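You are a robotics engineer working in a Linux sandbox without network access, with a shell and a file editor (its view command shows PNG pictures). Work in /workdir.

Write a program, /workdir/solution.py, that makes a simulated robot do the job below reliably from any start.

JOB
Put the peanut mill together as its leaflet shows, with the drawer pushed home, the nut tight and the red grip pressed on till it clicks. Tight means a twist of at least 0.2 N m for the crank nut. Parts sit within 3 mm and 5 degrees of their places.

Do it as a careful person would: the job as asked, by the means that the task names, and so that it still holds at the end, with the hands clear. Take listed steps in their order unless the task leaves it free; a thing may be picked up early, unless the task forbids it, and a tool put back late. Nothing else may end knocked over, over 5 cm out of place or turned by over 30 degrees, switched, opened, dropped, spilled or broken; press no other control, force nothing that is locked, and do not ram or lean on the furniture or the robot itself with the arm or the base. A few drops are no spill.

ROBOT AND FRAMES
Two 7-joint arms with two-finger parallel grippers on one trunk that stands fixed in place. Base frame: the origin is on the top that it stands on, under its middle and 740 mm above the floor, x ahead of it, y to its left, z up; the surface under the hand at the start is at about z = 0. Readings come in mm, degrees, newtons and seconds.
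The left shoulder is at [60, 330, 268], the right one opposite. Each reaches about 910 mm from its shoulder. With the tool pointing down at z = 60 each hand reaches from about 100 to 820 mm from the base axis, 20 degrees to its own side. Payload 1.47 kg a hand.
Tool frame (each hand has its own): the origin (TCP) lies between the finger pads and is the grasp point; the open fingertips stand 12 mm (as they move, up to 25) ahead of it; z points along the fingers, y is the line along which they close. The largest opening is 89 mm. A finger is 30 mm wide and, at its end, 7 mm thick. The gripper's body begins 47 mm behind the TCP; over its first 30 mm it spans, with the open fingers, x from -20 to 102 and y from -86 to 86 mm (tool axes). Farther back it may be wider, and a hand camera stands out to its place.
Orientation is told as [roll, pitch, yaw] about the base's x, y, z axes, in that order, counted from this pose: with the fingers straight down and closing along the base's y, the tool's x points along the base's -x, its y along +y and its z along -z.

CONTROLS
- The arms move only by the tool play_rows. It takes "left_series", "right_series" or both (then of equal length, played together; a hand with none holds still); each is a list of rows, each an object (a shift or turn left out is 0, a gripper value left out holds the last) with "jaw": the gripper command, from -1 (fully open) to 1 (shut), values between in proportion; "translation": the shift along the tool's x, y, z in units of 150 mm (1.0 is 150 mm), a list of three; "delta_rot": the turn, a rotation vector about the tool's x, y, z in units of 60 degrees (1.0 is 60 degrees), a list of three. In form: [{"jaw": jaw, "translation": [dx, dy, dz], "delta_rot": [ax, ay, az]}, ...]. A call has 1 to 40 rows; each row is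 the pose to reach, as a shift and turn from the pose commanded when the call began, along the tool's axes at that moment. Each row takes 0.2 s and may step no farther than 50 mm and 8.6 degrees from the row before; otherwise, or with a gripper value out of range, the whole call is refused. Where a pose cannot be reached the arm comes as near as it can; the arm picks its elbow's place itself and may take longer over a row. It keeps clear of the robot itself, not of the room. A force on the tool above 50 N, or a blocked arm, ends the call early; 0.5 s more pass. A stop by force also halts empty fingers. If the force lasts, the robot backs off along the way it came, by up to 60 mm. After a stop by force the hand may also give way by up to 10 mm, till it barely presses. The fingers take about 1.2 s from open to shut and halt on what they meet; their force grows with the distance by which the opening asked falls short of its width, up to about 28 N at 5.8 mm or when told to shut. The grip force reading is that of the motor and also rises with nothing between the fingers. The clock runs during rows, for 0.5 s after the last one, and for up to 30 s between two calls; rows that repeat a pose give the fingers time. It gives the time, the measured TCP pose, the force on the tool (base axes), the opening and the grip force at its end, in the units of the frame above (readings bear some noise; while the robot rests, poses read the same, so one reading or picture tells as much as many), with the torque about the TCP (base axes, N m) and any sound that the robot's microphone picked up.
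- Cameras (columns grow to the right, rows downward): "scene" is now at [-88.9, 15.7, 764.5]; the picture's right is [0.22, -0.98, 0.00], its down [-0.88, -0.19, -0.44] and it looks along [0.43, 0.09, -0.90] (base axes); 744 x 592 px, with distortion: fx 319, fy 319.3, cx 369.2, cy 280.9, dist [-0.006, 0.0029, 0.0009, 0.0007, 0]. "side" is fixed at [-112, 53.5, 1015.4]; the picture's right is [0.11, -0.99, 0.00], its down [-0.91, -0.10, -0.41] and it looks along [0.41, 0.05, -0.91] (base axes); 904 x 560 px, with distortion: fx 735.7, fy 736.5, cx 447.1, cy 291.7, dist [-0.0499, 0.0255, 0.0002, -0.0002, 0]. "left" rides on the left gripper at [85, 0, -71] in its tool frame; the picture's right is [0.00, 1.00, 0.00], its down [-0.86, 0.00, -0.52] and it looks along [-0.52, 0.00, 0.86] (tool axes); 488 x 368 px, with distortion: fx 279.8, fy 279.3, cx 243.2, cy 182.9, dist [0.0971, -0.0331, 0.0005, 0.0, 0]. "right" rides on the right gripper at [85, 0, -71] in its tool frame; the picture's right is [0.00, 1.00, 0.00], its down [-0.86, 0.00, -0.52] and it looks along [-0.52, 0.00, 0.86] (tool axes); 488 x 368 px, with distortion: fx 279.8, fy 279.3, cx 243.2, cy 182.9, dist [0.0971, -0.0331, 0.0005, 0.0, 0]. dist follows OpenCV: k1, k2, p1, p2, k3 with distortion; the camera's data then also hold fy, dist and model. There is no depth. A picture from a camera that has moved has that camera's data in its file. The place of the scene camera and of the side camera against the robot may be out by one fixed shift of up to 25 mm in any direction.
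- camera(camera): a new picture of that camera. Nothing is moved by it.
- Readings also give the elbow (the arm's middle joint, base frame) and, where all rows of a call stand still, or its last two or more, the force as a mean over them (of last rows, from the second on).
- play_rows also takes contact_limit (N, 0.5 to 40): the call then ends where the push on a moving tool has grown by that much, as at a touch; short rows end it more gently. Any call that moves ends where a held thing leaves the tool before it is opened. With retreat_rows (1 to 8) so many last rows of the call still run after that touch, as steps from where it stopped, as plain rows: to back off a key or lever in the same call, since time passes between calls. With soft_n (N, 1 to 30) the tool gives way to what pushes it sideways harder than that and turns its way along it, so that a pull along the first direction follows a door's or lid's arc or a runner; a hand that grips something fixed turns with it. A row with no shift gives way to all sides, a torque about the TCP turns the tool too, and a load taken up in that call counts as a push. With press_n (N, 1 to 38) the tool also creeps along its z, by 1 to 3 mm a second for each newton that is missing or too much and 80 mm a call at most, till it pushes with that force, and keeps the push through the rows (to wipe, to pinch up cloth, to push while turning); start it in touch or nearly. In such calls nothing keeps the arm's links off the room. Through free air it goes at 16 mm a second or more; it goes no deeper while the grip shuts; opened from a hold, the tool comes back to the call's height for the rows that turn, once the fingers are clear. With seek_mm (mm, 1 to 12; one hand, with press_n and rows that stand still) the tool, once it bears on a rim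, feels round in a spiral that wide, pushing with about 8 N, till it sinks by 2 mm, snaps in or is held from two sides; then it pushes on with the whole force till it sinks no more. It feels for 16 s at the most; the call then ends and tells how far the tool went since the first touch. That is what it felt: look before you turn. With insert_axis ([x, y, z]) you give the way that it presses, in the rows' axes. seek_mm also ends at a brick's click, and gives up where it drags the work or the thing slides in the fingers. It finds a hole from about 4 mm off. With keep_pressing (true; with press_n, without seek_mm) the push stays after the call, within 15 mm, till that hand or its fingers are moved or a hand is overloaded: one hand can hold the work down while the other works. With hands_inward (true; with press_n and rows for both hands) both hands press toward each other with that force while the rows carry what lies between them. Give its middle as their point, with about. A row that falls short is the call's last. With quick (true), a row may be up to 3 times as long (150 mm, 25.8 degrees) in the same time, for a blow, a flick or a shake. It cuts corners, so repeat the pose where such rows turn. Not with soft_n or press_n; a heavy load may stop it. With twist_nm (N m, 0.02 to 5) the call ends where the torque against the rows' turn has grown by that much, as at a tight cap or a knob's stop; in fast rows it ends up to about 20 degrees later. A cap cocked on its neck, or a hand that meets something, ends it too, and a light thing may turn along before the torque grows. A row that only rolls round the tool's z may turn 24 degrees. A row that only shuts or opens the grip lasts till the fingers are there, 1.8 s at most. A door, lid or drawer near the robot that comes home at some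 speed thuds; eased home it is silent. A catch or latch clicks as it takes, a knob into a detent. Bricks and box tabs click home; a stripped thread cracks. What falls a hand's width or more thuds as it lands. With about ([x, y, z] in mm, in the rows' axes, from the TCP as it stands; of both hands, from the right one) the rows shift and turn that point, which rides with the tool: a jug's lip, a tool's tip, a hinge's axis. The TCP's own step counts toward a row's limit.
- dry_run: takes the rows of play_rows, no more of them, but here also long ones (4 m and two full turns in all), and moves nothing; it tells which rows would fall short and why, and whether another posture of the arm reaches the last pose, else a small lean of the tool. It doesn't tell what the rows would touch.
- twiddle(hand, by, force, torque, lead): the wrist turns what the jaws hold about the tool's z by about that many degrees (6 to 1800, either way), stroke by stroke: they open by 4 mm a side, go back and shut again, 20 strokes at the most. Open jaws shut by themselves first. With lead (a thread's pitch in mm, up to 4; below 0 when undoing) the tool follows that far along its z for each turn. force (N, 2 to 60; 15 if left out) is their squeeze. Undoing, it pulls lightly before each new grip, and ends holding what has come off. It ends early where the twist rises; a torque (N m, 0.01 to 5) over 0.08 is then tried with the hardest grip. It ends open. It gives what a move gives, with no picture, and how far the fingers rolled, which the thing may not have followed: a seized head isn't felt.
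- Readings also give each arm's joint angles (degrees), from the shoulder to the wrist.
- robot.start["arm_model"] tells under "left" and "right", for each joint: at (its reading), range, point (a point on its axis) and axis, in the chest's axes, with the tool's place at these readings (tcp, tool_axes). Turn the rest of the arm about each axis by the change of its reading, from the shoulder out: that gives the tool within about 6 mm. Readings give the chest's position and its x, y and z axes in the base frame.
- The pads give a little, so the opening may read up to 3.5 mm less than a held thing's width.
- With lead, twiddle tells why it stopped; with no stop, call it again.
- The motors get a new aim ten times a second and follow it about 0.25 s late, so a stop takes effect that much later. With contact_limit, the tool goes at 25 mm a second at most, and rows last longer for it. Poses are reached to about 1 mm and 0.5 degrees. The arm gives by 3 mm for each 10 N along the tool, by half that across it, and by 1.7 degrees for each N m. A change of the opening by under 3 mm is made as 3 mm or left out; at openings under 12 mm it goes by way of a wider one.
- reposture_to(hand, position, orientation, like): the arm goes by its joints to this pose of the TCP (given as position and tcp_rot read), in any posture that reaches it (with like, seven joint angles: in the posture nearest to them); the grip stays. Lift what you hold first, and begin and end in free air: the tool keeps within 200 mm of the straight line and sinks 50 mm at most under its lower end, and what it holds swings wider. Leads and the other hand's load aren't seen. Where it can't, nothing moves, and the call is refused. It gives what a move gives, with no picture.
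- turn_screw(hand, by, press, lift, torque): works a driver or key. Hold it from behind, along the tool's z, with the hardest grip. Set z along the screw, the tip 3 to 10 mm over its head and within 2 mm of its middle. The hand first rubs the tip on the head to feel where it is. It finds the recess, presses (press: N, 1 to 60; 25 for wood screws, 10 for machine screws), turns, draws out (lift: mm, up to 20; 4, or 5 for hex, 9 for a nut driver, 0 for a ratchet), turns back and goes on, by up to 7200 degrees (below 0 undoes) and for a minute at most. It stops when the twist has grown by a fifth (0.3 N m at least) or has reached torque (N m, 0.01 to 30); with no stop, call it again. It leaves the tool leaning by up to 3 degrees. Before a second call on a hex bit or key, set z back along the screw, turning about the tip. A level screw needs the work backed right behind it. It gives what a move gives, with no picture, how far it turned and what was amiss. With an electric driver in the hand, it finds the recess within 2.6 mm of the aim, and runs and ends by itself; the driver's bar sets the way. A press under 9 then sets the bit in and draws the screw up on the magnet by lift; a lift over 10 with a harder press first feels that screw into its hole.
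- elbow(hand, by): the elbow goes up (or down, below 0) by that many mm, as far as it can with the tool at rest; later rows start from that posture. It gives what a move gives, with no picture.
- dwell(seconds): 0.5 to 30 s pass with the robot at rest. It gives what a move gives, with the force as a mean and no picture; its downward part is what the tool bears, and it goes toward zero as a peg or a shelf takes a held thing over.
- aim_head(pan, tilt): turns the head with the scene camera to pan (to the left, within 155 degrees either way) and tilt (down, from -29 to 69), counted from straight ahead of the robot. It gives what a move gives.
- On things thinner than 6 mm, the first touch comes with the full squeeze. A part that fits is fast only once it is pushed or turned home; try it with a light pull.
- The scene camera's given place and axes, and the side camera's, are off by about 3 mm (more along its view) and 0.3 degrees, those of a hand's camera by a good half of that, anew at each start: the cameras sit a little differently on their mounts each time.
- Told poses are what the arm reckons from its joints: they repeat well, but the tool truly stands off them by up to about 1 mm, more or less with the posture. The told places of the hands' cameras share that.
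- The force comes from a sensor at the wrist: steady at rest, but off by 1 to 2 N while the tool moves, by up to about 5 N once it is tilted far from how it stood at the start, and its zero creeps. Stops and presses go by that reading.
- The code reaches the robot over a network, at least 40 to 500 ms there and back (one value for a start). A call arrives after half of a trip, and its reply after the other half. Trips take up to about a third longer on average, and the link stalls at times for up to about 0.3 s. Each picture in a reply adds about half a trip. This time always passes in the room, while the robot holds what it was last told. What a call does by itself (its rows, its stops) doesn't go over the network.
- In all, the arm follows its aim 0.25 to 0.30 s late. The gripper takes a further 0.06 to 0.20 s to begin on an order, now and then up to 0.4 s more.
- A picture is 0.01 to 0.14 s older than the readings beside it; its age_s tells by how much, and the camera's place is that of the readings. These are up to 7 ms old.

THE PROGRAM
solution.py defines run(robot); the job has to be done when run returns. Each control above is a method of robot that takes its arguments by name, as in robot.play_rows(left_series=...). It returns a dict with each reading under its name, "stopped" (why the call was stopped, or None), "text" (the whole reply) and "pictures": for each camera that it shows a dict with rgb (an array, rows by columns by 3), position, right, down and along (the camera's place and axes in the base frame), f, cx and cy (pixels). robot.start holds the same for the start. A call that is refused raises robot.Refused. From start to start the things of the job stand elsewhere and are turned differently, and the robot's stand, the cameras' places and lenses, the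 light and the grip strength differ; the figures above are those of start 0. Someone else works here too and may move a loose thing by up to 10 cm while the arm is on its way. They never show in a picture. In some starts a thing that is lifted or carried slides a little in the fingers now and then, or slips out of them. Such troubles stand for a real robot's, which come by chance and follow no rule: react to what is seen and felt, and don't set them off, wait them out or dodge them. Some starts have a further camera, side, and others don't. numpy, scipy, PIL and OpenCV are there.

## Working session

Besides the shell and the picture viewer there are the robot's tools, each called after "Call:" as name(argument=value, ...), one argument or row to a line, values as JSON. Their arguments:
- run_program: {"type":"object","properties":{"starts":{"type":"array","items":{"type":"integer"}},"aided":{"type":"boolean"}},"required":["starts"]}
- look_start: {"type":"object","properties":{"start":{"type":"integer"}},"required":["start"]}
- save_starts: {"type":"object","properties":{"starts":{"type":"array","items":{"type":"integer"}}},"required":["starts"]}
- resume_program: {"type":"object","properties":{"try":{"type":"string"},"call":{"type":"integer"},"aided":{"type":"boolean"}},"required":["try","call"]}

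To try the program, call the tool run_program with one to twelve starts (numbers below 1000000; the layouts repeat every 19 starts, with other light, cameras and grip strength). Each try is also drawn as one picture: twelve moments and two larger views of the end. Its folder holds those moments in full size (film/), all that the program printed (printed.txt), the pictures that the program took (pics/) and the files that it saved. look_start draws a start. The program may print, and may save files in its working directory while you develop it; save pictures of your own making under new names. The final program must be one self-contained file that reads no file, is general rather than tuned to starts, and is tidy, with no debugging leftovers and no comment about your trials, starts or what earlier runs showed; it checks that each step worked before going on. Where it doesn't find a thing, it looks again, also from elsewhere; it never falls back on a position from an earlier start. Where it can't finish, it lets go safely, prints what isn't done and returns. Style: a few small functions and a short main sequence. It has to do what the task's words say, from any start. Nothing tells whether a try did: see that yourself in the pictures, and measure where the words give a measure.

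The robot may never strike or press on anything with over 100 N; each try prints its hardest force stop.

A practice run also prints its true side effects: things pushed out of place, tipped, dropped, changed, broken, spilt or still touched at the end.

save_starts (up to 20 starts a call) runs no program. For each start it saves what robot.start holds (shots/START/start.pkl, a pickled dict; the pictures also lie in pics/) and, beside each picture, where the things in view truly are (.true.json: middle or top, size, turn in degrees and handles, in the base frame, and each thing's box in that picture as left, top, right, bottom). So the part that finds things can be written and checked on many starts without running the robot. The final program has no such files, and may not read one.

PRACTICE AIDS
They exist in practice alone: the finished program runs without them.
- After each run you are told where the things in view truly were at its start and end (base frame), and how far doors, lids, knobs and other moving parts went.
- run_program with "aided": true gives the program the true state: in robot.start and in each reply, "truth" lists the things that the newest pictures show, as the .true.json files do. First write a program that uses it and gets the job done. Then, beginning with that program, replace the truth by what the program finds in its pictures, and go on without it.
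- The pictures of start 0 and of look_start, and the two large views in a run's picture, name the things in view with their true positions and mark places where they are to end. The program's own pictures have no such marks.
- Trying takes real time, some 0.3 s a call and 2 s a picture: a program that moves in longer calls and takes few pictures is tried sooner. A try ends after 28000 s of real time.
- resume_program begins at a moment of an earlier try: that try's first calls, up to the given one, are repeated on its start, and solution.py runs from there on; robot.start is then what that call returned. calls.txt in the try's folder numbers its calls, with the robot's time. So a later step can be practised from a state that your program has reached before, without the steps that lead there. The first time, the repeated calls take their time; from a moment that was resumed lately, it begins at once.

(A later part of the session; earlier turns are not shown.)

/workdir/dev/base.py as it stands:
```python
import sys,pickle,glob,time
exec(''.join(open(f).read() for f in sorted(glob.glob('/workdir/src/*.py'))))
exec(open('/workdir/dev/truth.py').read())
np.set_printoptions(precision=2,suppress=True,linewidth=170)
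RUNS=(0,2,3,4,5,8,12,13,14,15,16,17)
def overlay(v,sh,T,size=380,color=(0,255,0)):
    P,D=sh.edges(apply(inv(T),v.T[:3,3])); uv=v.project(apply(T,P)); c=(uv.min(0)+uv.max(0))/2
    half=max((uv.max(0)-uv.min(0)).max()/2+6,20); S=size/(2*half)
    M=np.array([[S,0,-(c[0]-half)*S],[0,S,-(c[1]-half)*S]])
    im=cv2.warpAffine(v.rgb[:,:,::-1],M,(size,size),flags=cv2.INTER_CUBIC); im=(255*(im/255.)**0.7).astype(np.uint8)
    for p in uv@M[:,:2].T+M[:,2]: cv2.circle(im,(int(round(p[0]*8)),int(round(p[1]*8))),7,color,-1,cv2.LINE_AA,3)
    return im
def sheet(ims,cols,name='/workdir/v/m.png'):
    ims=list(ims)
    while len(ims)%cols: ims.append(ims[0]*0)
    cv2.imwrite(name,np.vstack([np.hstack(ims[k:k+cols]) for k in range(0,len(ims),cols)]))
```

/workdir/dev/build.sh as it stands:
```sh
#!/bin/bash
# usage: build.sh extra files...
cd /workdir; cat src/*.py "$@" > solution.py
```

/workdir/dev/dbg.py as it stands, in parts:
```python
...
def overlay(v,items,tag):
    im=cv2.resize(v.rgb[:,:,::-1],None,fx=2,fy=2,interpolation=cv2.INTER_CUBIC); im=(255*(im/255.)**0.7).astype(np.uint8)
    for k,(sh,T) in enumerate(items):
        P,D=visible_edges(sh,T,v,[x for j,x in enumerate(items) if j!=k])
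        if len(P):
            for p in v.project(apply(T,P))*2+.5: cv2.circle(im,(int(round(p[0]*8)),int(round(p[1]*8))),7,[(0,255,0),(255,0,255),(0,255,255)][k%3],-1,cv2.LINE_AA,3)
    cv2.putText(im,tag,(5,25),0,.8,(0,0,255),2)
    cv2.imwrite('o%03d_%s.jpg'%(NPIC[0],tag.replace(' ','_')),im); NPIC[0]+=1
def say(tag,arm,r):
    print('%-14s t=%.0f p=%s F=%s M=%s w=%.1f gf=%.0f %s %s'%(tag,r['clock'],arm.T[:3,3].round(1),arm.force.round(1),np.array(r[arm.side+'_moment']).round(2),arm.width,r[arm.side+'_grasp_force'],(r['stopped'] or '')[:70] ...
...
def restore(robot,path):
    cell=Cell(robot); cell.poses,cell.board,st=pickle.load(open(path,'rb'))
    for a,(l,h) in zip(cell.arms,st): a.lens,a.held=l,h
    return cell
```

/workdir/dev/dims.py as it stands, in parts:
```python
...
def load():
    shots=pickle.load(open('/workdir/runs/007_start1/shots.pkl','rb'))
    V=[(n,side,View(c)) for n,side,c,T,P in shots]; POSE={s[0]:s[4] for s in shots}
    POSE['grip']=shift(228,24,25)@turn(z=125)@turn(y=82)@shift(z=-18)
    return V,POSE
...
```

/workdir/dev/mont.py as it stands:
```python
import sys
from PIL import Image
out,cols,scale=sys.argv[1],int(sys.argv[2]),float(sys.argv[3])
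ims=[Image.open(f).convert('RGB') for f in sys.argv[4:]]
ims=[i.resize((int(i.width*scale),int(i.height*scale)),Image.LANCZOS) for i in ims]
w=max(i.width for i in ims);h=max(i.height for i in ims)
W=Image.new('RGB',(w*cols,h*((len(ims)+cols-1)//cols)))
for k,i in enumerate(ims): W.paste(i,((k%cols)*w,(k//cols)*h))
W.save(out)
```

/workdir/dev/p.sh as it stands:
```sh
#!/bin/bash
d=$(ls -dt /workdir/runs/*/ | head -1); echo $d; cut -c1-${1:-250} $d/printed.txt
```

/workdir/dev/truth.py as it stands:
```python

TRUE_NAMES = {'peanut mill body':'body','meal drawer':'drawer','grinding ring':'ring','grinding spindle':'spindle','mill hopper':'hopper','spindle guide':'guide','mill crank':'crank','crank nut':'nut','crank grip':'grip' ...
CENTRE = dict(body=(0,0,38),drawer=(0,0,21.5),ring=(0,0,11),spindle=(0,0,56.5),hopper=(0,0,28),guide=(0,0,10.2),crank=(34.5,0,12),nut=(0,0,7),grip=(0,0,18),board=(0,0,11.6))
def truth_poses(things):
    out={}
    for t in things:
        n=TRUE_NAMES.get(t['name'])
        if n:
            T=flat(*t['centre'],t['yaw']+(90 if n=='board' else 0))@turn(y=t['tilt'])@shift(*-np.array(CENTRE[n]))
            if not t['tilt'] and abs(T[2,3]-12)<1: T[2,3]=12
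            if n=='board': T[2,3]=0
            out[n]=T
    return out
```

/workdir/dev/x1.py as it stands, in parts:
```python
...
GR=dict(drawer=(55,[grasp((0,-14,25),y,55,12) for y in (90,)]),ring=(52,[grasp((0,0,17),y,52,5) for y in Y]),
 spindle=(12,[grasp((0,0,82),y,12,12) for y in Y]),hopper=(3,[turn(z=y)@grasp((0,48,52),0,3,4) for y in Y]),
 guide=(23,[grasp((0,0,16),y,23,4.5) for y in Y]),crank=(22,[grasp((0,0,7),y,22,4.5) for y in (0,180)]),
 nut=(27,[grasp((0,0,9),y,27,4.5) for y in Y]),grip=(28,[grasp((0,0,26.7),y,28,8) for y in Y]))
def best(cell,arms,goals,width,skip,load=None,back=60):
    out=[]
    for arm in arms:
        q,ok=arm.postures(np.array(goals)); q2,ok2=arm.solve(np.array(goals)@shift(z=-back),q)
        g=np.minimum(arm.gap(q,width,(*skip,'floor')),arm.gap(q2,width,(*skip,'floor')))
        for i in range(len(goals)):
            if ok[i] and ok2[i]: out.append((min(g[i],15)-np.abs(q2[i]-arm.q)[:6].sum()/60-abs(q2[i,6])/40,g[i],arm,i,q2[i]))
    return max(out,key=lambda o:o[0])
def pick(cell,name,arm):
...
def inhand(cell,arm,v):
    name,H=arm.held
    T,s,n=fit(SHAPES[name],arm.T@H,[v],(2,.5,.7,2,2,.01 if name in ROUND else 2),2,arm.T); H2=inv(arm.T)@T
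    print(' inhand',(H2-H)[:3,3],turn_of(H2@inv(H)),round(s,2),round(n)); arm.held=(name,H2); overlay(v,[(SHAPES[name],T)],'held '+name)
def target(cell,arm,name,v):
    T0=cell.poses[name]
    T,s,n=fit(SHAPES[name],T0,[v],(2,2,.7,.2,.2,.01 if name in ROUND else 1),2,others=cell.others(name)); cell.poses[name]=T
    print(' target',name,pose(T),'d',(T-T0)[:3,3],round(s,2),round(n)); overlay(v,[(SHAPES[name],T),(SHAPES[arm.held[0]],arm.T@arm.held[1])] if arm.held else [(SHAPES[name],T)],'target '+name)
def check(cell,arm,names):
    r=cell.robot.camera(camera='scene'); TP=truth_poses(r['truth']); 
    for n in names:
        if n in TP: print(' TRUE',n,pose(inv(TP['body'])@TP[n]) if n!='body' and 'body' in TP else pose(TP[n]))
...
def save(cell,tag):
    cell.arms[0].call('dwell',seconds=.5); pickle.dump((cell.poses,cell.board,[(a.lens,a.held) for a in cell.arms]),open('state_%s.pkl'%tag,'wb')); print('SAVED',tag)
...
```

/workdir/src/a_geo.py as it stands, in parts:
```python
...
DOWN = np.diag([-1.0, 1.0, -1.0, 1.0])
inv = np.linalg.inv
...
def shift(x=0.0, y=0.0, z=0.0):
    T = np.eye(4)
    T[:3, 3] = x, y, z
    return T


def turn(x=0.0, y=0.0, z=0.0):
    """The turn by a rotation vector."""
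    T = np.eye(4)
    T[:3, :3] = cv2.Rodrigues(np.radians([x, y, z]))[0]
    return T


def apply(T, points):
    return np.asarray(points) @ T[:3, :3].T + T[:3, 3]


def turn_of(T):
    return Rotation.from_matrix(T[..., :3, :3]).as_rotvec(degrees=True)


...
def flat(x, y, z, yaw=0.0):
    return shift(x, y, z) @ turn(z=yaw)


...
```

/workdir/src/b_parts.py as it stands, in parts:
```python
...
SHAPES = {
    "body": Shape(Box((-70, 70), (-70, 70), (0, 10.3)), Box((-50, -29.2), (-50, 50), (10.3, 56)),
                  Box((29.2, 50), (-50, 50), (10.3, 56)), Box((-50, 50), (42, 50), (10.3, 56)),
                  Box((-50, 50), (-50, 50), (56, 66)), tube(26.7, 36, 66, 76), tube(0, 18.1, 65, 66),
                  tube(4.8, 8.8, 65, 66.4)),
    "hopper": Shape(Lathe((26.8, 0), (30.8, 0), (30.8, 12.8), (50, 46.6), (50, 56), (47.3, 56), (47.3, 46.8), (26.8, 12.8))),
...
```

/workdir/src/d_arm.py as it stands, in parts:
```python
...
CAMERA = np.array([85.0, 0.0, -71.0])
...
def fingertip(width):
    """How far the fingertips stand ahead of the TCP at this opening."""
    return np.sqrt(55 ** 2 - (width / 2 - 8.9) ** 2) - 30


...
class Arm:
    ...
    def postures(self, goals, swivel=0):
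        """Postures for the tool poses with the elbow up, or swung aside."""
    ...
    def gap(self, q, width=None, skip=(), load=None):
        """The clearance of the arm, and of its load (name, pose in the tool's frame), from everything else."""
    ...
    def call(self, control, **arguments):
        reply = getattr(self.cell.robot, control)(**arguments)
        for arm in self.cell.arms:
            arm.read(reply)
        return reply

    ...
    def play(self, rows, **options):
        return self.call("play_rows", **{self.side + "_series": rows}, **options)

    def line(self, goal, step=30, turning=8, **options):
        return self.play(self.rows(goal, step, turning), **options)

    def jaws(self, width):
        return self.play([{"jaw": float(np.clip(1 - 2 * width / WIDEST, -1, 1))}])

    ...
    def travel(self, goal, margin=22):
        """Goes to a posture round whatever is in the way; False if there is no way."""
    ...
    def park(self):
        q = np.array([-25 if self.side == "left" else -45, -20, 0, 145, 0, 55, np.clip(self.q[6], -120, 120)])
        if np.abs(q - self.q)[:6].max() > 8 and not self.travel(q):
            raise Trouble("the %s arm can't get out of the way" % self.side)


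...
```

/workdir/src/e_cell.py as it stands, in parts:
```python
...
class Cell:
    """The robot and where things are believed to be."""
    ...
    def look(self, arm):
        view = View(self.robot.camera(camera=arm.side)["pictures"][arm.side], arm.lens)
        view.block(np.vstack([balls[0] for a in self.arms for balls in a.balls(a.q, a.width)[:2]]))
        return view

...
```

```bash
/workdir/dev/p.sh 500; cd $(ls -dt /workdir/runs/*/ | head -1); ls; python ../../dev/mont.py ../../v/m.png 2 1 o00[2-5]*.jpg
```

```text
/workdir/runs/013_start9/
pick nut right 4 7.2
 refit [ 350.72 -115.54   12.01] tilt 0.0 yaw 87.0 d [-0.28  0.46  0.01] 0.55 117
down           t=229 p=[ 351.1 -115.2   41.6] F=[ 0.1  0.1 -0.2] M=[-0.02  0.01  0.  ] w=52.6 gf=0  
 miss [-0.49  0.15  0.28]
shut           t=230 p=[ 350.8 -115.2   41.3] F=[0.3 0.4 0.1] M=[-0.02  0.    0.  ] w=27.7 gf=28  
lift           t=232 p=[ 351.2 -115.2   91.9] F=[ 0.   0.2 -1. ] M=[-0.03  0.   -0.01] w=27.7 gf=28  
 inhand [-0.43  0.14  0.25] [ 0.13  1.7  -0.  ] 0.68 125
yaw 120
 inhand [0.42 0.23 0.05] [ 0.43 -0.2  -0.  ] 0.58 130
 target spindle [357.99  -0.22  68.6 ] tilt 0.2 yaw 120.1 d [-0.75 -1.88  0.13] 0.25 117
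 inhand [-0.3  -0.21  0.08] [-0.37 -0.1   0.  ] 0.58 132
SAVED hover
down           t=241 p=[361.8   0.7 207. ] F=[-0.2  0.5  0.1] M=[-0.01  0.02  0.01] w=27.7 gf=28 stopped in row 9 (right hand): the force on the tool changed by as muc 
165.93870100831037
 TRUE spindle [ 0.98  0.86 57.51] tilt 1.0 yaw 172.0
 TRUE crank [ -0.9   -0.03 147.67] tilt 6.0 yaw 52.0
 TRUE nut [  0.1    2.06 166.  ] tilt 1.0 yaw -149.0
SAVED touch
twiddle        t=271 p=[362.    0.3 206.6] F=[ 0.2  0.2 -0.2] M=[-0.06  0.02 -0.01] w=41.7 gf=0  {'fingers rolled': 360.0, 'strokes': 4}
165.54019496046743 clock: 270.6
left_position: [378.0, 477.3, 180.9]
left_tcp_rot: [0.0, 0.0, -159.3]
left_wrist_force: [-0.3, -0.6, -0.3]
left_mean force: [-0.35, -0.57, -0.19]
left_moment: [0.07, -0.05, -0.01]
left_gripper_width: 88.9
left_grasp_force: 0.1
left_joint angles: [-24.3, -19.8, -0.5, 145.0, -0.2, 54.9, -4.0]
left_elbow: [13.8, 310.1, 561.0]
right_position: [362.0, 0.3, 206.6]
right_tcp_rot: [0.4, -1.3,
 TRUE spindle [ 0.71  1.68 57.51] tilt 1.0 yaw -136.0
 TRUE crank [ -0.4   -0.51 147.67] tilt 6.0 yaw 104.0
 TRUE nut [ -0.9    2.06 165.  ] tilt 1.0 yaw -149.0
twiddle        t=300 p=[361.8   1.4 205.9] F=[0.4 0.4 0.1] M=[-0.08  0.05 -0.01] w=41.7 gf=0  {'fingers rolled': 360.0, 'strokes': 4}
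164.85647574582435 clock: 300.1
left_position: [378.0, 477.3, 180.9]
left_tcp_rot: [0.0, 0.0, -159.3]
left_wrist_force: [-0.4, -0.5, -0.1]
left_mean force: [-0.32, -0.51, -0.1]
left_moment: [0.07, -0.06, 0.0]
left_gripper_width: 88.9
left_grasp_force: 0.1
left_joint angles: [-24.3, -19.8, -0.5, 145.0, -0.2, 54.9, -4.0]
left_elbow: [13.8, 310.1, 561.0]
right_position: [361.8, 1.4, 205.9]
right_tcp_rot: [1.4, -1.5, -1
 TRUE spindle [-1.05  1.98 57.51] tilt 1.0 yaw -87.0
 TRUE crank [  0.69   0.85 147.67] tilt 6.0 yaw 153.0
 TRUE nut [ -1.89   2.06 165.  ] tilt 1.0 yaw -150.0
twiddle        t=329 p=[360.8   1.9 205.1] F=[0.1 0.4 0.3] M=[-0.08  0.02 -0.01] w=41.7 gf=0  {'fingers rolled': 360.0, 'strokes': 4}
164.06372508802662 clock: 329.3
left_position: [378.0, 477.3, 180.9]
left_tcp_rot: [0.0, 0.0, -159.3]
left_wrist_force: [-0.2, -0.6, 0.0]
left_mean force: [-0.2, -0.58, -0.02]
left_moment: [0.09, -0.03, -0.01]
left_gripper_width: 88.9
left_grasp_force: 0.1
left_joint angles: [-24.3, -19.8, -0.5, 145.0, -0.2, 54.9, -4.0]
left_elbow: [13.8, 310.1, 561.0]
right_position: [360.8, 1.9, 205.1]
right_tcp_rot: [2.3, -1.1, -
 TRUE spindle [-1.79  1.59 57.51] tilt 1.0 yaw -37.0
 TRUE crank [  0.74   1.9  147.67] tilt 6.0 yaw -157.0
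 TRUE nut [ -1.9    0.06 165.  ] tilt 1.0 yaw -149.0
twiddle        t=359 p=[359.7   1.2 204.7] F=[0.2 0.6 0.2] M=[-0.11  0.02 -0.01] w=41.7 gf=0  {'fingers rolled': 360.0, 'strokes': 4}
163.67392846526567 clock: 358.8
left_position: [378.0, 477.3, 180.9]
left_tcp_rot: [0.0, 0.0, -159.3]
left_wrist_force: [-0.4, -0.5, -0.1]
left_mean force: [-0.35, -0.55, -0.06]
left_moment: [0.07, -0.08, 0.0]
left_gripper_width: 88.9
left_grasp_force: 0.1
left_joint angles: [-24.3, -19.8, -0.6, 145.0, -0.2, 54.9, -4.0]
left_elbow: [13.8, 310.1, 561.0]
right_position: [359.7, 1.2, 204.7]
right_tcp_rot: [2.7, -1.1, -
 TRUE spindle [ 0.   1.  57.5] tilt 0.0 yaw 6.0
 TRUE crank [  0.4    2.35 148.05] tilt 5.0 yaw -114.0
 TRUE nut [  0.   0. 165.] tilt 0.0 yaw -148.0
twiddle        t=388 p=[360.2   1.2 203.1] F=[0.1 0.7 0.2] M=[-0.12  0.   -0.02] w=41.3 gf=0  {'fingers rolled': 360.0, 'strokes': 4}
162.10268956080816 clock: 387.9
left_position: [378.0, 477.3, 180.9]
left_tcp_rot: [0.0, 0.0, -159.3]
left_wrist_force: [-0.3, -0.6, 0.0]
left_mean force: [-0.33, -0.59, 0.0]
left_moment: [0.08, -0.05, -0.01]
left_gripper_width: 88.9
left_grasp_force: 0.1
left_joint angles: [-24.3, -19.8, -0.6, 145.0, -0.2, 54.9, -4.0]
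left_elbow: [13.8, 310.1, 561.0]
right_position: [360.2, 1.2, 203.1]
right_tcp_rot: [3.8, -0.8, -1
 TRUE spindle [ 0.   0.  57.5] tilt 0.0 yaw 49.0
 TRUE crank [ -0.53   2.49 148.05] tilt 5.0 yaw -71.0
 TRUE nut [  0.   0. 165.] tilt 0.0 yaw -145.0
twiddle        t=418 p=[359.3   2.  202.2] F=[0.2 0.2 0.4] M=[-0.04  0.02 -0.01] w=42.1 gf=0  {'fingers rolled': 360.0, 'strokes': 4}
161.20581659222407 clock: 418.5
left_position: [378.0, 477.3, 180.8]
left_tcp_rot: [0.0, 0.0, -159.3]
left_wrist_force: [-0.3, -0.6, 0.0]
left_mean force: [-0.26, -0.68, 0.02]
left_moment: [0.09, -0.04, -0.02]
left_gripper_width: 88.9
left_grasp_force: 0.0
left_joint angles: [-24.3, -19.8, -0.6, 145.0, -0.3, 54.9, -4.0]
left_elbow: [13.8, 310.1, 561.0]
right_position: [359.3, 2.0, 202.2]
right_tcp_rot: [3.7, -1.1, -
 TRUE spindle [ 0.   0.  57.5] tilt 0.0 yaw 96.0
 TRUE crank [ -1.49   1.47 147.67] tilt 6.0 yaw -24.0
 TRUE nut [  0.   0. 165.] tilt 0.0 yaw -138.0
calls.txt
film
film.png
o000_pre_nut.jpg
o001_held_nut.jpg
o002_held_nut.jpg
o003_target_spindle.jpg
o004_held_nut.jpg
o005_end.jpg
pics
printed.txt
solution.py
state_hover.pkl
state_touch.pkl
```

View /workdir/v/m.png

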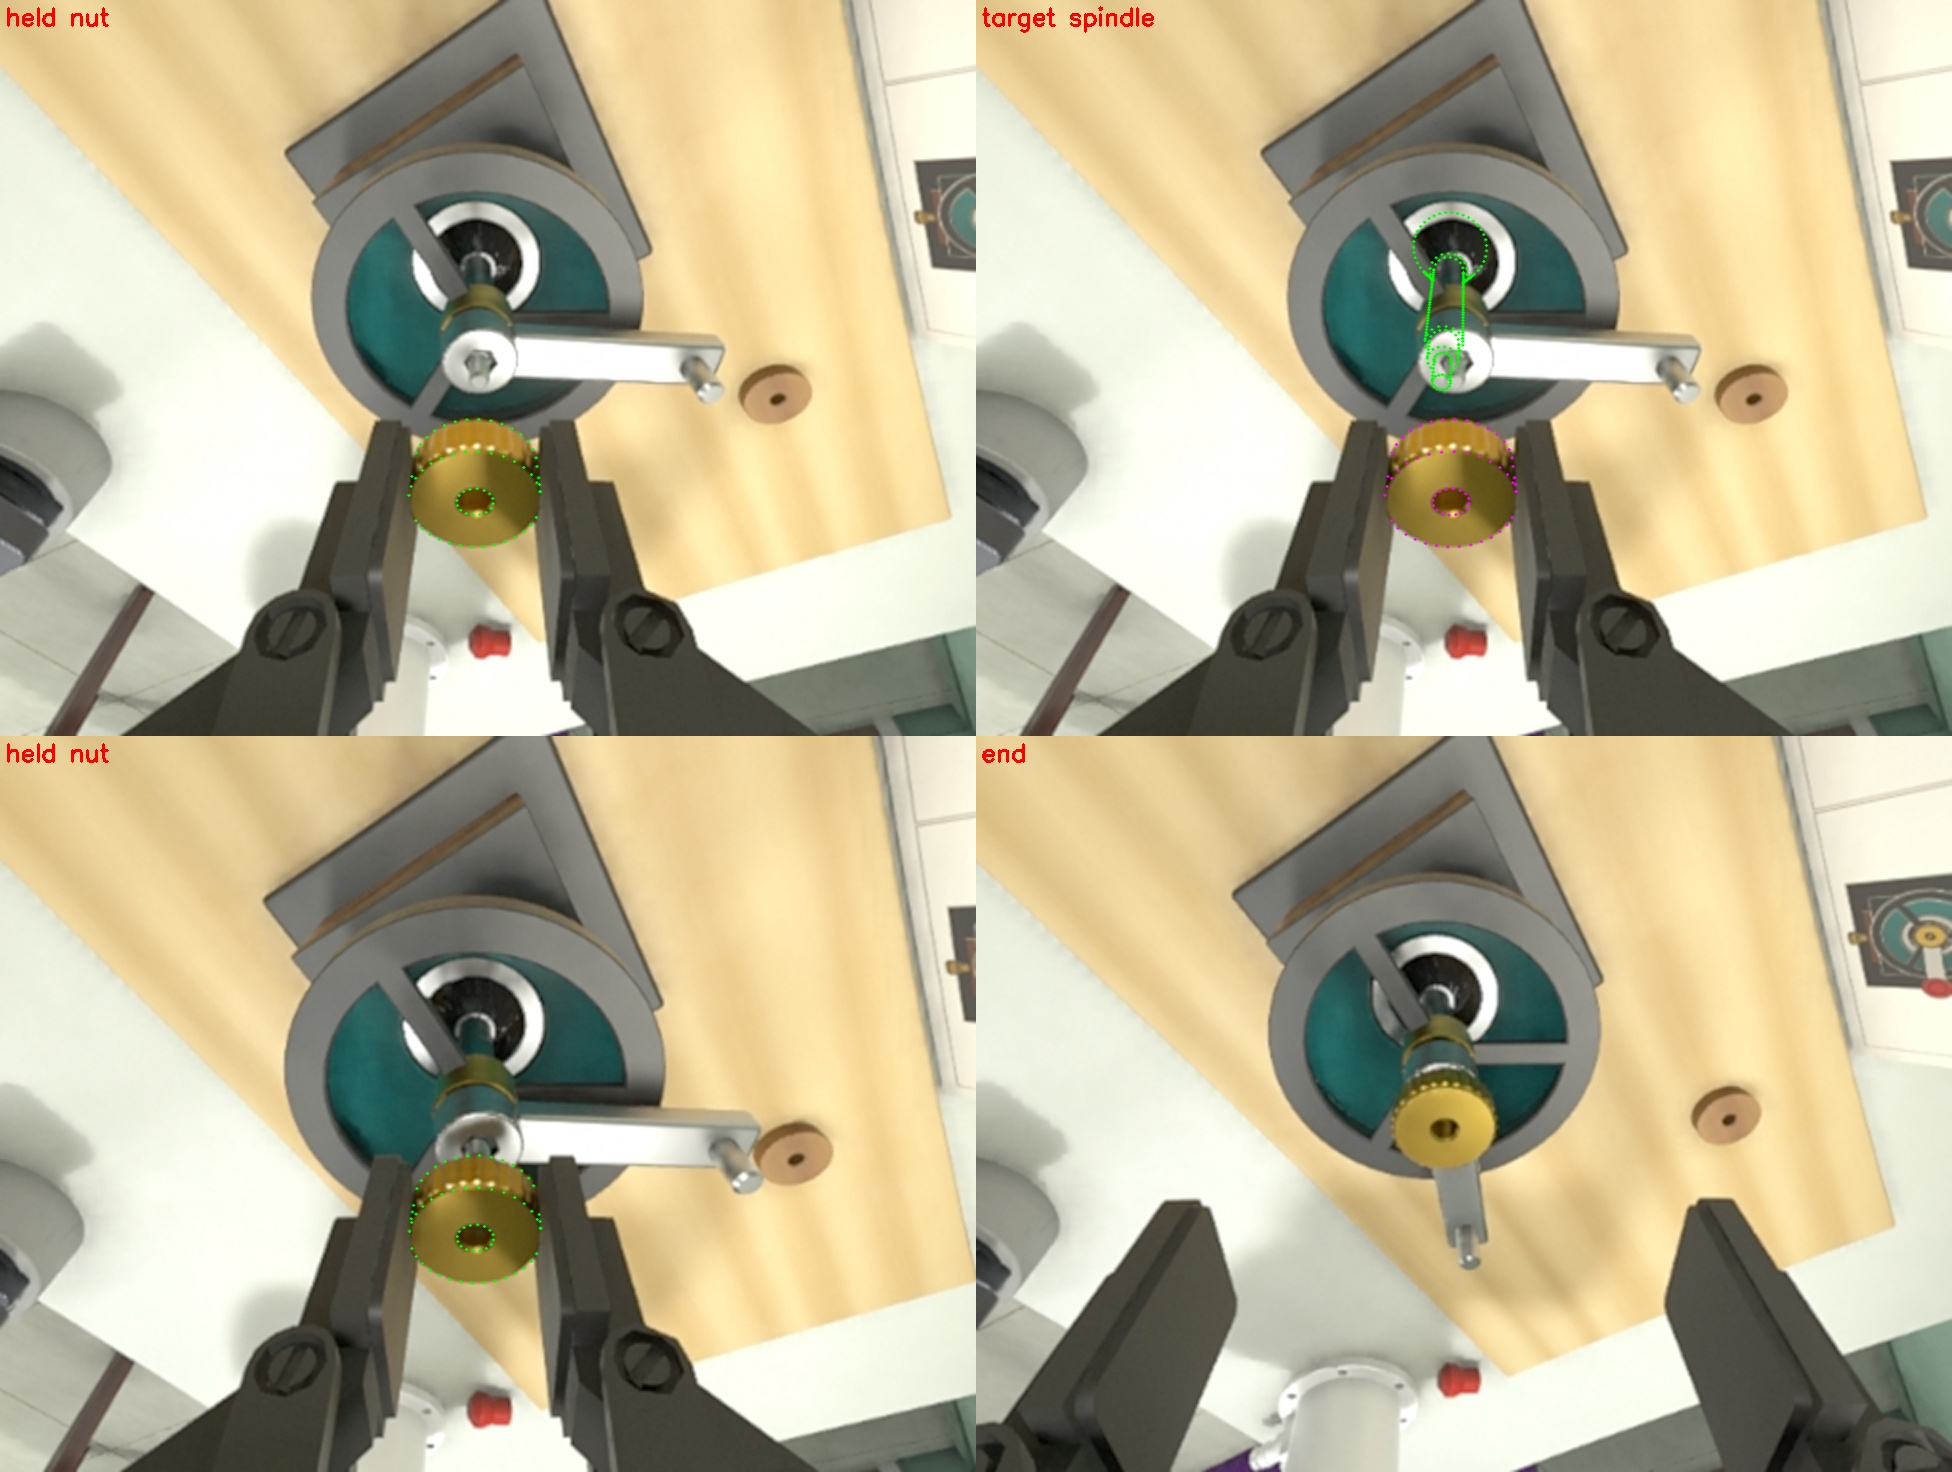

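```bash
cd /workdir/dev && cat > t5.py <<'E'
from base import *
class Rb: pass
rb=Rb(); rb.start=pickle.load(open('/workdir/shots/9/start.pkl','rb')); c=Cell(rb); c.board=flat(345,0,0)
L,R=c.arms; print(L.range, L.axis.round(2), L.point.round(0))
L.q=np.array([-25,-20,0,145,0,55,0.]); R.q=np.array([-45,-20,0,145,0,55,0.])
for body in ((360,0),(301,70),(437,-92),(319,-336),(319,-148)):
  c.poses={'body':flat(*body,12)}
  for arm in c.arms:
    for up in (0,180):
      ys=np.arange(0,360,15)
      G=np.array([flat(*body,12+140,y)@shift(82)@turn(y=90)@DOWN@turn(z=up) for y in ys])
      q,ok=arm.postures(G); g=arm.gap(q,40,('body',))
      print(body,arm.side,'cam z',apply(G[0],CAMERA)[2],[(int(y),int(gg)) for y,gg,o in zip(ys,g,ok) if o and gg>10])
      if body==(360,0) and (ok&(g>10)).any(): print(q[ok&(g>10)].round())
E
python t5.py
```

```text
[[-175.  175.]
 [-116.  118.]
 [-175.  175.]
 [  -3.  181.]
 [-175.  175.]
 [ -95.  178.]
 [-175.  175.]] [[ 0.    0.   -1.  ]
 [ 0.68  0.74  0.  ]
 [ 0.24 -0.22 -0.94]
 [ 0.72  0.7   0.02]
 [-0.7   0.72  0.03]
 [ 0.72  0.7   0.  ]
 [-0.   -0.    1.  ]] [[ 60. 330. 268.]
 [ 60. 330. 268.]
 [-11. 396. 545.]
 [ 23. 360. 562.]
 [262. 111. 630.]
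 [262. 111. 630.]
 [315.  57. 533.]]
(360, 0) left cam z 237.0 [(60, 21), (75, 47), (90, 61), (210, 39)]
[[   4.   33.   -0.  118.   67.  102. -154.]
 [   2.   24.   -1.  136.   77.   95. -160.]
 [   3.   14.   -3.  152.   90.   91. -166.]
 [  90.   37.    0.  111.  -64.  105.  152.]]
(360, 0) left cam z 67.0 [(60, 21), (75, 30), (90, 30), (105, 30), (150, 30), (210, 30)]
[[   4.   33.    0.  118.   66.  102.   26.]
 [   1.   24.   -0.  136.   77.   95.   20.]
 [   1.   14.   -1.  152.   90.   90.   14.]
 [   7.    5.   -3.  166.  109.   88.    8.]
 [  79.   -0.    5.  175. -126.   87.   -4.]
 [  91.   37.   -0.  111.  -63.  105.  -28.]]
(360, 0) right cam z 237.0 [(150, 39), (270, 61), (285, 47), (300, 21)]
[[  90.   37.    0.  111.  -64.  105.  152.]
 [   3.   14.   -3.  152.   91.   91. -166.]
 [   2.   23.   -1.  136.   77.   95. -160.]
 [   4.   33.   -0.  118.   67.  102. -154.]]
(360, 0) right cam z 67.0 [(150, 30), (210, 30), (255, 30), (270, 30), (285, 30), (300, 20)]
[[  91.   37.   -0.  112.  -63.  105.  -28.]
 [  79.   -0.    5.  175. -126.   87.   -4.]
 [   7.    5.   -3.  166.  109.   88.    8.]
 [   1.   14.   -1.  152.   90.   90.   14.]
 [   1.   24.   -0.  135.   77.   95.   20.]
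 [   4.   33.    0.  118.   67.  102.   26.]]
(301, 70) left cam z 237.0 [(45, 14), (60, 48), (75, 55), (90, 76), (225, 42), (255, 19), (270, 69)]
(301, 70) left cam z 67.0 [(45, 14), (60, 30), (75, 30), (90, 30), (105, 30), (165, 37), (225, 30), (255, 19), (270, 30)]
(301, 70) right cam z 237.0 [(270, 76), (285, 57), (300, 51), (315, 13)]
(301, 70) right cam z 67.0 [(225, 30), (255, 30), (270, 30), (285, 30), (300, 30), (315, 12)]
(437, -92) left cam z 237.0 [(75, 23), (90, 51), (105, 69), (165, 17), (180, 37), (195, 45)]
(437, -92) left cam z 67.0 [(75, 23), (90, 30), (105, 30), (120, 30), (150, 30), (165, 17), (180, 30), (195, 30)]
(437, -92) right cam z 237.0 [(105, 76), (120, 76), (135, 76), (150, 47), (165, 17), (180, 40), (255, 65), (270, 50), (285, 44)]
(437, -92) right cam z 67.0 [(105, 30), (120, 30), (135, 30), (150, 30), (165, 17), (180, 30), (195, 30), (240, 30), (255, 30), (270, 30), (285, 30)]
(319, -336) left cam z 237.0 [(60, 57), (75, 76), (90, 76), (105, 16), (120, 15), (135, 33), (150, 16)]
(319, -336) left cam z 67.0 [(60, 30), (75, 30), (90, 30), (105, 30), (120, 30), (135, 30), (150, 16)]
(319, -336) right cam z 237.0 [(60, 57), (75, 76), (90, 76), (105, 76), (120, 59), (240, 88), (255, 88), (270, 88), (285, 87), (300, 84), (315, 88), (330, 52)]
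(319, -336) right cam z 67.0 [(60, 30), (75, 30), (90, 30), (105, 30), (120, 30), (135, 30), (150, 28), (210, 36), (225, 42), (240, 42), (255, 42), (270, 42), (285, 42), (300, 42), (315, 42), (330, 41), (345, 21)]
(319, -148) left cam z 237.0 [(60, 57), (75, 60), (90, 76)]
(319, -148) left cam z 67.0 [(60, 30), (75, 30), (90, 30), (105, 30), (135, 21)]
(319, -148) right cam z 237.0 [(60, 57), (75, 76), (90, 76), (105, 76), (120, 69), (135, 13), (270, 76), (285, 56), (300, 53), (315, 48)]
(319, -148) right cam z 67.0 [(60, 30), (75, 30), (90, 30), (105, 30), (120, 30), (135, 12), (180, 32), (255, 30), (270, 30), (285, 30), (300, 30), (315, 30)]
```

```bash
cd /workdir && cat > dev/x2.py <<'E'

def run(robot):
    cell=restore(robot,'/workdir/runs/010_start9/state_guide.pkl'); L,R=cell.arms; arm=R
    L.park(); GR['crank']=(22,GR['crank'][1][:1]); pick(cell,'crank',R)
    B=cell.poses['body']
    def at(h,yaw):
        p=apply(cell.poses['guide'],(0,0,30)); return flat(p[0],p[1],B[2,3]+h,yaw)@inv(arm.held[1])
    yaw=135; q,ok=arm.postures(np.array([at(200,yaw)])); print(q,ok)
    assert arm.travel(q[0])
    v=cell.look(arm); inhand(cell,arm,v); target(cell,arm,'guide',v)
    h=lambda:(arm.T@arm.held[1])[2,3]-B[2,3]
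    arm.line(at(174,yaw),10)
    say('down',arm,arm.line(at(142,yaw),3,contact_limit=3)); print(h()); check(cell,arm,['spindle','crank','guide'])
    if h()>152:
        r=arm.play([{'delta_rot':[0,0,2.5*j/60]} for j in range(1,27)],press_n=2); say('turn',arm,r); print(h()); check(cell,arm,['spindle','crank'])
        say('down',arm,arm.line(shift(z=-12)@arm.T,3,contact_limit=5)); print(h())
    arm.line(at(h(),90),5,5); check(cell,arm,['spindle','crank'])
    cell.poses['crank']=arm.T@arm.held[1]; say('open',arm,arm.jaws(arm.width+16)); arm.held=None
    arm.line(shift(z=55)@arm.T,15); arm.jaws(90); check(cell,arm,['body','crank','spindle','guide'])
    pick(cell,'nut',R)
    G=flat(*cell.poses['guide'][:2,3],12+139.5,90)@shift(58+fingertip(14))@turn(y=90)@DOWN@turn(z=0)
    q,ok=L.postures(np.array([G@shift(z=-50)])); assert ok[0] and L.travel(q[0])
    v=cell.look(L); overlay(v,[(SHAPES[n],cell.poses[n]) for n in ('crank','guide','spindle')],'helper')
    L.jaws(30); say('hin',L,L.line(G,5,contact_limit=4)); say('hjaw',L,L.jaws(18))
    yaws=list(range(0,360,30))
    _,g,_,i,q=best(cell,[arm],[at(165,y) for y in yaws],30,('spindle','crank'),back=40); yaw=yaws[i]; print('yaw',yaw,g)
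    assert arm.travel(q)
    v=cell.look(arm); inhand(cell,arm,v); target(cell,arm,'guide',v)
    arm.line(at(176,yaw),10); overlay(cell.look(L),[],'side hover')
    say('down',arm,arm.line(at(155,yaw),2,contact_limit=3)); print(h()); check(cell,arm,['spindle','crank','nut']); save(cell,'touch')
    for k in range(9):
        r=arm.call('twiddle',hand=arm.side,by=360,lead=1,torque=.3); say('twiddle',arm,r); print(h(),L.force,turn_of(arm.T@inv(at(0,yaw)))); check(cell,arm,['spindle','crank','nut'])
        if r['fingers rolled']<350 or r['stopped']: print(r['text'][-600:]); break
        arm.line(at(h(),yaw))
    arm.held=None; overlay(cell.look(L),[],'side end')
    arm.line(shift(z=45)@arm.T,15); arm.jaws(90); v=cell.look(arm); overlay(v,[],'end'); save(cell,'nut')
E
dev/build.sh dev/truth.py dev/dbg.py dev/x1.py dev/x2.py
```

```text
(no output)
```

Call:
resume_program(
  try="010_start9",
  call=114,
  aided=true,
)

```text
start 9: the program ran to its end; ended at 451 s after 72 calls; force stops 0; side effects: none; picture: runs/014_start9/film.png
truly, at the start (base frame, mm): peanut mill body middle [360.0, 0.0, 50.0], turned -90.0 degrees; meal drawer middle [283.0, 163.0, 34.0], turned 144.0 degrees; grinding ring middle [259.0, -125.0, 23.0], turned 10.0 degrees; grinding spindle middle [367.0, -344.0, 69.0], turned 72.0 degrees; mill hopper middle [459.0, 330.0, 40.0], turned -153.0 degrees; spindle guide middle [455.0, 155.0, 22.0], turned -90.0 degrees; mill crank middle [430.0, -329.0, 24.0], turned 67.0 degrees; crank nut middle [351.0, -116.0, 19.0], turned 87.0 degrees; crank grip middle [164.0, -352.0, 13.0], turned 73.0 degrees; roast peanut dish middle [452.0, -309.0, 649.0], turned -90.0 degrees; new year tray board middle [560.0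, -153.0, 626.0], turned -90.0 degrees; peanut mill board middle [370.0, 0.0, 12.0], turned -90.0 degrees; peanut mill leaflet middle [642.0, 0.0, 133.0], turned -90.0 degrees
truly, at the end (base frame, mm): peanut mill body middle [360.0, 0.0, 50.0], turned -90.0 degrees; meal drawer middle [340.0, 0.0, 46.0], turned -90.0 degrees; grinding ring middle [360.0, 1.0, 89.0], turned 29.0 degrees; grinding spindle middle [359.0, 1.0, 126.0], turned 79.0 degrees; mill hopper middle [359.0, 1.0, 116.0], turned 150.0 degrees; spindle guide middle [359.0, 2.0, 147.0], turned -120.0 degrees; mill crank middle [359.0, 35.0, 170.0], turned 89.0 degrees; crank nut middle [359.0, 3.0, 179.0], turned 59.0 degrees; crank grip middle [164.0, -352.0, 13.0], turned 73.0 degrees; peanut mill board middle [370.0, 0.0, 12.0], turned -90.0 degrees; peanut mill leaflet middle [642.0, 0.0, 133.0], turned -90.0 degrees
-0.59  -0.62 148.05] tilt 5.0 yaw 179.0
 TRUE nut [ -3.8    0.14 164.  ] tilt 2.0 yaw -145.0
twiddle        t=336 p=[358.8   3.8 205.6] F=[ 0.   0.6 -0.1] M=[-0.12  0.01  0.  ] w=41.3 gf=0  {'fingers rolled': 360.0, 'strokes': 4}
164.18060549834 [ 0.1 -0.6  0.4] [-0.15 -0.07 -0.4 ]
 TRUE spindle [-0.05 -1.27 57.53] tilt 2.0 yaw 172.0
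 TRUE crank [ -0.92  -0.61 147.82] tilt 3.0 yaw 179.0
 TRUE nut [ -3.8   -0.86 163.  ] tilt 2.0 yaw -144.0
twiddle        t=366 p=[358.8   4.  205.1] F=[0.1 0.6 0.1] M=[-0.11  0.   -0.01] w=41.3 gf=0  {'fingers rolled': 360.0, 'strokes': 4}
163.6916473065615 [ 0.  -0.6  0.3] [-0.46 -0.01 -0.09]
 TRUE spindle [-0.06 -0.38 57.53] tilt 2.0 yaw 169.0
 TRUE crank [ -1.11  -0.61 147.21] tilt 2.0 yaw 179.0
 TRUE nut [ -3.82   0.16 162.  ] tilt 2.0 yaw -139.0
twiddle        t=397 p=[359.3   4.2 203.7] F=[0.1 0.5 0.1] M=[-0.11  0.   -0.01] w=41.0 gf=0  {'fingers rolled': 360.0, 'strokes': 4}
162.2688777655771 [ 0.  -0.7  0.4] [ 0.2  -0.27 -0.2 ]
 TRUE spindle [-0.06 -0.38 57.53] tilt 2.0 yaw 169.0
 TRUE crank [ -1.11  -0.61 147.21] tilt 2.0 yaw 179.0
 TRUE nut [ -3.82   0.17 161.  ] tilt 2.0 yaw -136.0
twiddle        t=427 p=[358.9   3.6 202.7] F=[0.2 0.3 0. ] M=[-0.07  0.02 -0.01] w=41.0 gf=0  {'fingers rolled': 360.0, 'strokes': 4}
161.27804712999762 [ 0.1 -0.7  0.4] [0.06 0.5  0.09]
 TRUE spindle [-0.06 -1.38 57.53] tilt 2.0 yaw 169.0
 TRUE crank [ -1.11  -0.61 147.21] tilt 2.0 yaw 179.0
 TRUE nut [ -3.83  -0.83 160.  ] tilt 2.0 yaw -135.0
twiddle        t=446 p=[354.3   4.7 202.3] F=[0.2 0.1 0.3] M=[-0.03  0.03  0.  ] w=41.0 gf=0 the twist at the wrist rose to the torque asked for {'fingers rolled': 66.0, 'strokes': 2}
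160.8291336763976 [ 0.2 -0.3  0.2] [  1.    -2.31 -80.89]
 TRUE spindle [ 0.94 -1.38 57.53] tilt 2.0 yaw 169.0
 TRUE crank [ -0.11  -1.61 147.21] tilt 2.0 yaw 179.0
 TRUE nut [ -2.79  -1.13 160.  ] tilt 2.0 yaw 149.0
7, 89.5, 89.3, -166.0]
left_elbow: [184.0, 335.0, 539.0]
right_position: [354.3, 4.7, 202.3]
right_tcp_rot: [1.2, 1.1, 158.9]
right_wrist_force: [0.2, 0.1, 0.3]
right_mean force: [0.11, 0.02, 0.29]
right_moment: [-0.03, 0.03, 0.0]
right_gripper_width: 41.0
right_grasp_force: 0.0
right_joint angles: [23.5, -2.7, 25.5, 123.9, -0.3, 59.3, 70.2]
right_elbow: [82.1, -296.0, 563.0]
chest position: [-0.1, -0.1, 268.1]
chest axes: [[1.0, 0.0, 0.0], [0.0, 1.0, 0.0], [0.0, 0.0, 1.0]]
head pan, tilt: [-0.5, 61.3]
fingers rolled: 66.0
strokes: 2
stopped: the twist at the wrist rose to the torque asked for
SAVED nut
```

```bash
/workdir/dev/p.sh 400 | head -60; cd $(ls -dt /workdir/runs/*/ | head -1); python ../../dev/mont.py ../../v/m.png 2 0.8 o*helper.jpg o*side*.jpg o*_end.jpg
```

```text
/workdir/runs/014_start9/
pick crank right 0 115.4
 refit [ 417.66 -359.     11.55] tilt 0.1 yaw 67.0 d [ 1.14  1.76 -0.45] 0.54 241
down           t=187 p=[ 416.8 -358.6   38.9] F=[ 0.   0.2 -0.1] M=[-0.04 -0.01  0.01] w=48.4 gf=0  
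 miss [-0.03 -0.94 -0.11]
shut           t=189 p=[ 417.7 -358.6   39.1] F=[-0.4  0.3  0.8] M=[ 0.06 -0.04  0.04] w=20.7 gf=28  
lift           t=190 p=[ 416.8 -359.4   89.3] F=[-0.1  0.3 -1.1] M=[-0.09  0.   -0.01] w=20.7 gf=28  
 inhand [ 0.65 -0.7  -0.97] [ 1.    0.42 -0.03] 0.58 199
[[ 47.67  -4.28  -0.   119.97   0.17  65.2   92.7 ]] [ True]
 inhand [ 0.35 -0.   -0.38] [0.8  0.06 0.14] 0.56 205
 target guide [359.49   1.16 136.73] tilt 0.1 yaw -119.7 d [-0.27  1.41 -0.04] 0.55 725
down           t=198 p=[359.5   1.3 196.4] F=[ 0.4  0.2 -0.3] M=[-0.05 -0.05  0.01] w=20.7 gf=29 stopped in row 8 (right hand): the force on the tool changed by as muc 
159.27205086042807
 TRUE spindle [ 0.   0.  57.5] tilt 0.0 yaw -150.0
 TRUE crank [  0.68   1.68 159.21] tilt 2.0 yaw -135.0
 TRUE guide [  0.    0.  124.8] tilt 0.0 yaw -30.0
turn           t=204 p=[359.4   1.6 189.4] F=[0.8 0.3 2. ] M=[-0.07 -0.08  0.02] w=20.7 gf=28  
152.30204221078864
 TRUE spindle [ 0.96 -1.22 57.51] tilt 1.0 yaw 167.0
 TRUE crank [  1.61  -1.87 150.6 ] tilt 1.0 yaw 160.0
down           t=206 p=[359.5   1.5 186.5] F=[0.3 0.1 0.9] M=[-0.07 -0.04  0.  ] w=20.7 gf=28 stopped in row 3 (right hand): the force on the tool changed by as muc 
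149.40378981333637
 TRUE spindle [-0.02 -1.07 57.51] tilt 1.0 yaw 176.0
 TRUE crank [ -0.1   -2.   149.21] tilt 2.0 yaw 180.0
open           t=210 p=[357.8   3.2 186.2] F=[-0.1  0.  -0.5] M=[ 0.   -0.01  0.  ] w=36.3 gf=0  
 TRUE body [360.   0.  12.] tilt 0.0 yaw -90.0
 TRUE crank [  0.48  -1.48 147.67] tilt 6.0 yaw 176.0
 TRUE spindle [-0.02 -1.07 57.51] tilt 1.0 yaw 176.0
 TRUE guide [ -1.   -1.  124.8] tilt 0.0 yaw -30.0
pick nut right 4 7.6
 refit [ 351.1  -115.33   12.01] tilt 0.0 yaw 87.0 d [0.1  0.67 0.01] 0.58 117
down           t=223 p=[ 351.3 -115.1   42. ] F=[-0.1  0.  -0.4] M=[-0.02 -0.02  0.  ] w=52.6 gf=0  
 miss [-0.28  0.13  0.68]
shut           t=224 p=[ 351.9 -115.1   42.2] F=[-0.6  0.2  0.2] M=[-0.02 -0.02  0.  ] w=27.7 gf=28  
lift           t=226 p=[ 351.7 -114.9   92.1] F=[ 0.2  0.  -0.5] M=[-0.02  0.01  0.  ] w=27.7 gf=28  
 inhand [-1.09 -0.11  0.14] [ 0.69  1.39 -0.  ] 0.69 127
solution.py:791: UserWarning: Gimbal lock detected. Setting third angle to zero since it is not possible to uniquely determine all angles.
  q,ok=L.postures(np.array([G@shift(z=-50)])); assert ok[0] and L.travel(q[0])
hin            t=236 p=[359.6  84.4 151.4] F=[ 0.1 -0.7  0.3] M=[0.04 0.   0.  ] w=29.6 gf=0  
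hjaw           t=237 p=[359.6  84.5 151.3] F=[ 0.2 -0.8  0.2] M=[ 0.02  0.   -0.02] w=17.9 gf=0  
yaw 120 24.978683471679688
 inhand [0.23 0.02 0.22] [ 0.75 -0.27 -0.  ] 0.56 125
 target guide [358.05   1.2  136.73] tilt 0.1 yaw -119.5 d [-1.43  0.04  0.  ] 0.56 583
down           t=246 p=[358.5   3.7 207.7] F=[0.4 0.6 0.1] M=[0.   0.03 0.01] w=27.7 gf=28 stopped in row 8 (right hand): the force on the tool changed by as muc 
166.2704865475709
 TRUE spindle [-0.01 -1.02 57.51] tilt 1.0 yaw 179.0
 TRUE crank [  0.56  -0.62 147.67] tilt 6.0 yaw 179.0
 TRUE nut [ -1.89  -0.94 166.  ] tilt 1.0 yaw -150.0
SAVED touch
twiddle        t=276 p=[357.9   5.2 207. ] F=[0.  0.2 0.1] M=[-0.05 -0.01  0.  ] w=41.7 gf=0  {'fingers rolled': 360.0, 'strokes': 4}
165.57167120525344 [ 0.1 -0.6  0.3] [ 0.11 -0.22 -0.1 ]
 TRUE spindle [-0.03 -1.1  57.53] tilt 2.0 yaw 177.0
 TRUE crank [ -0.46  -2.24 147.67] tilt 6.0 yaw 178.0
 TRUE nut [ -3.79  -1.87 165.  ] tilt 2.0 yaw -149.0
twiddle        t=306 p=[359.    3.5 205.5] F=[0.2 0.5 0. ] M=[-0.09  0.02  0.  ] w=41.7 gf=0  {'fingers rolled': 360.0, 'strokes': 4}
164.07898031076303 [ 0.1 -0.6  0.3] [-0.14 -0.65  0.01]
 TRUE spindle [-0.04 -0.17 57.53] tilt 2.0 yaw 175.0
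 TRUE crank [ -0.59  -0.62 148.05] tilt 5.0 yaw 179.0
 TRUE nut [ -3.8    0.14 164.  ] tilt 2.0 yaw -145.0
twiddle        t=336 p=[358.8   3.8 205.6] F=[ 0.   0.6 -0.1] M=[-0.12  0.01  0.  ] w=41.3 gf=0  {'fingers rolled': 360.0, 'strokes': 4}
```

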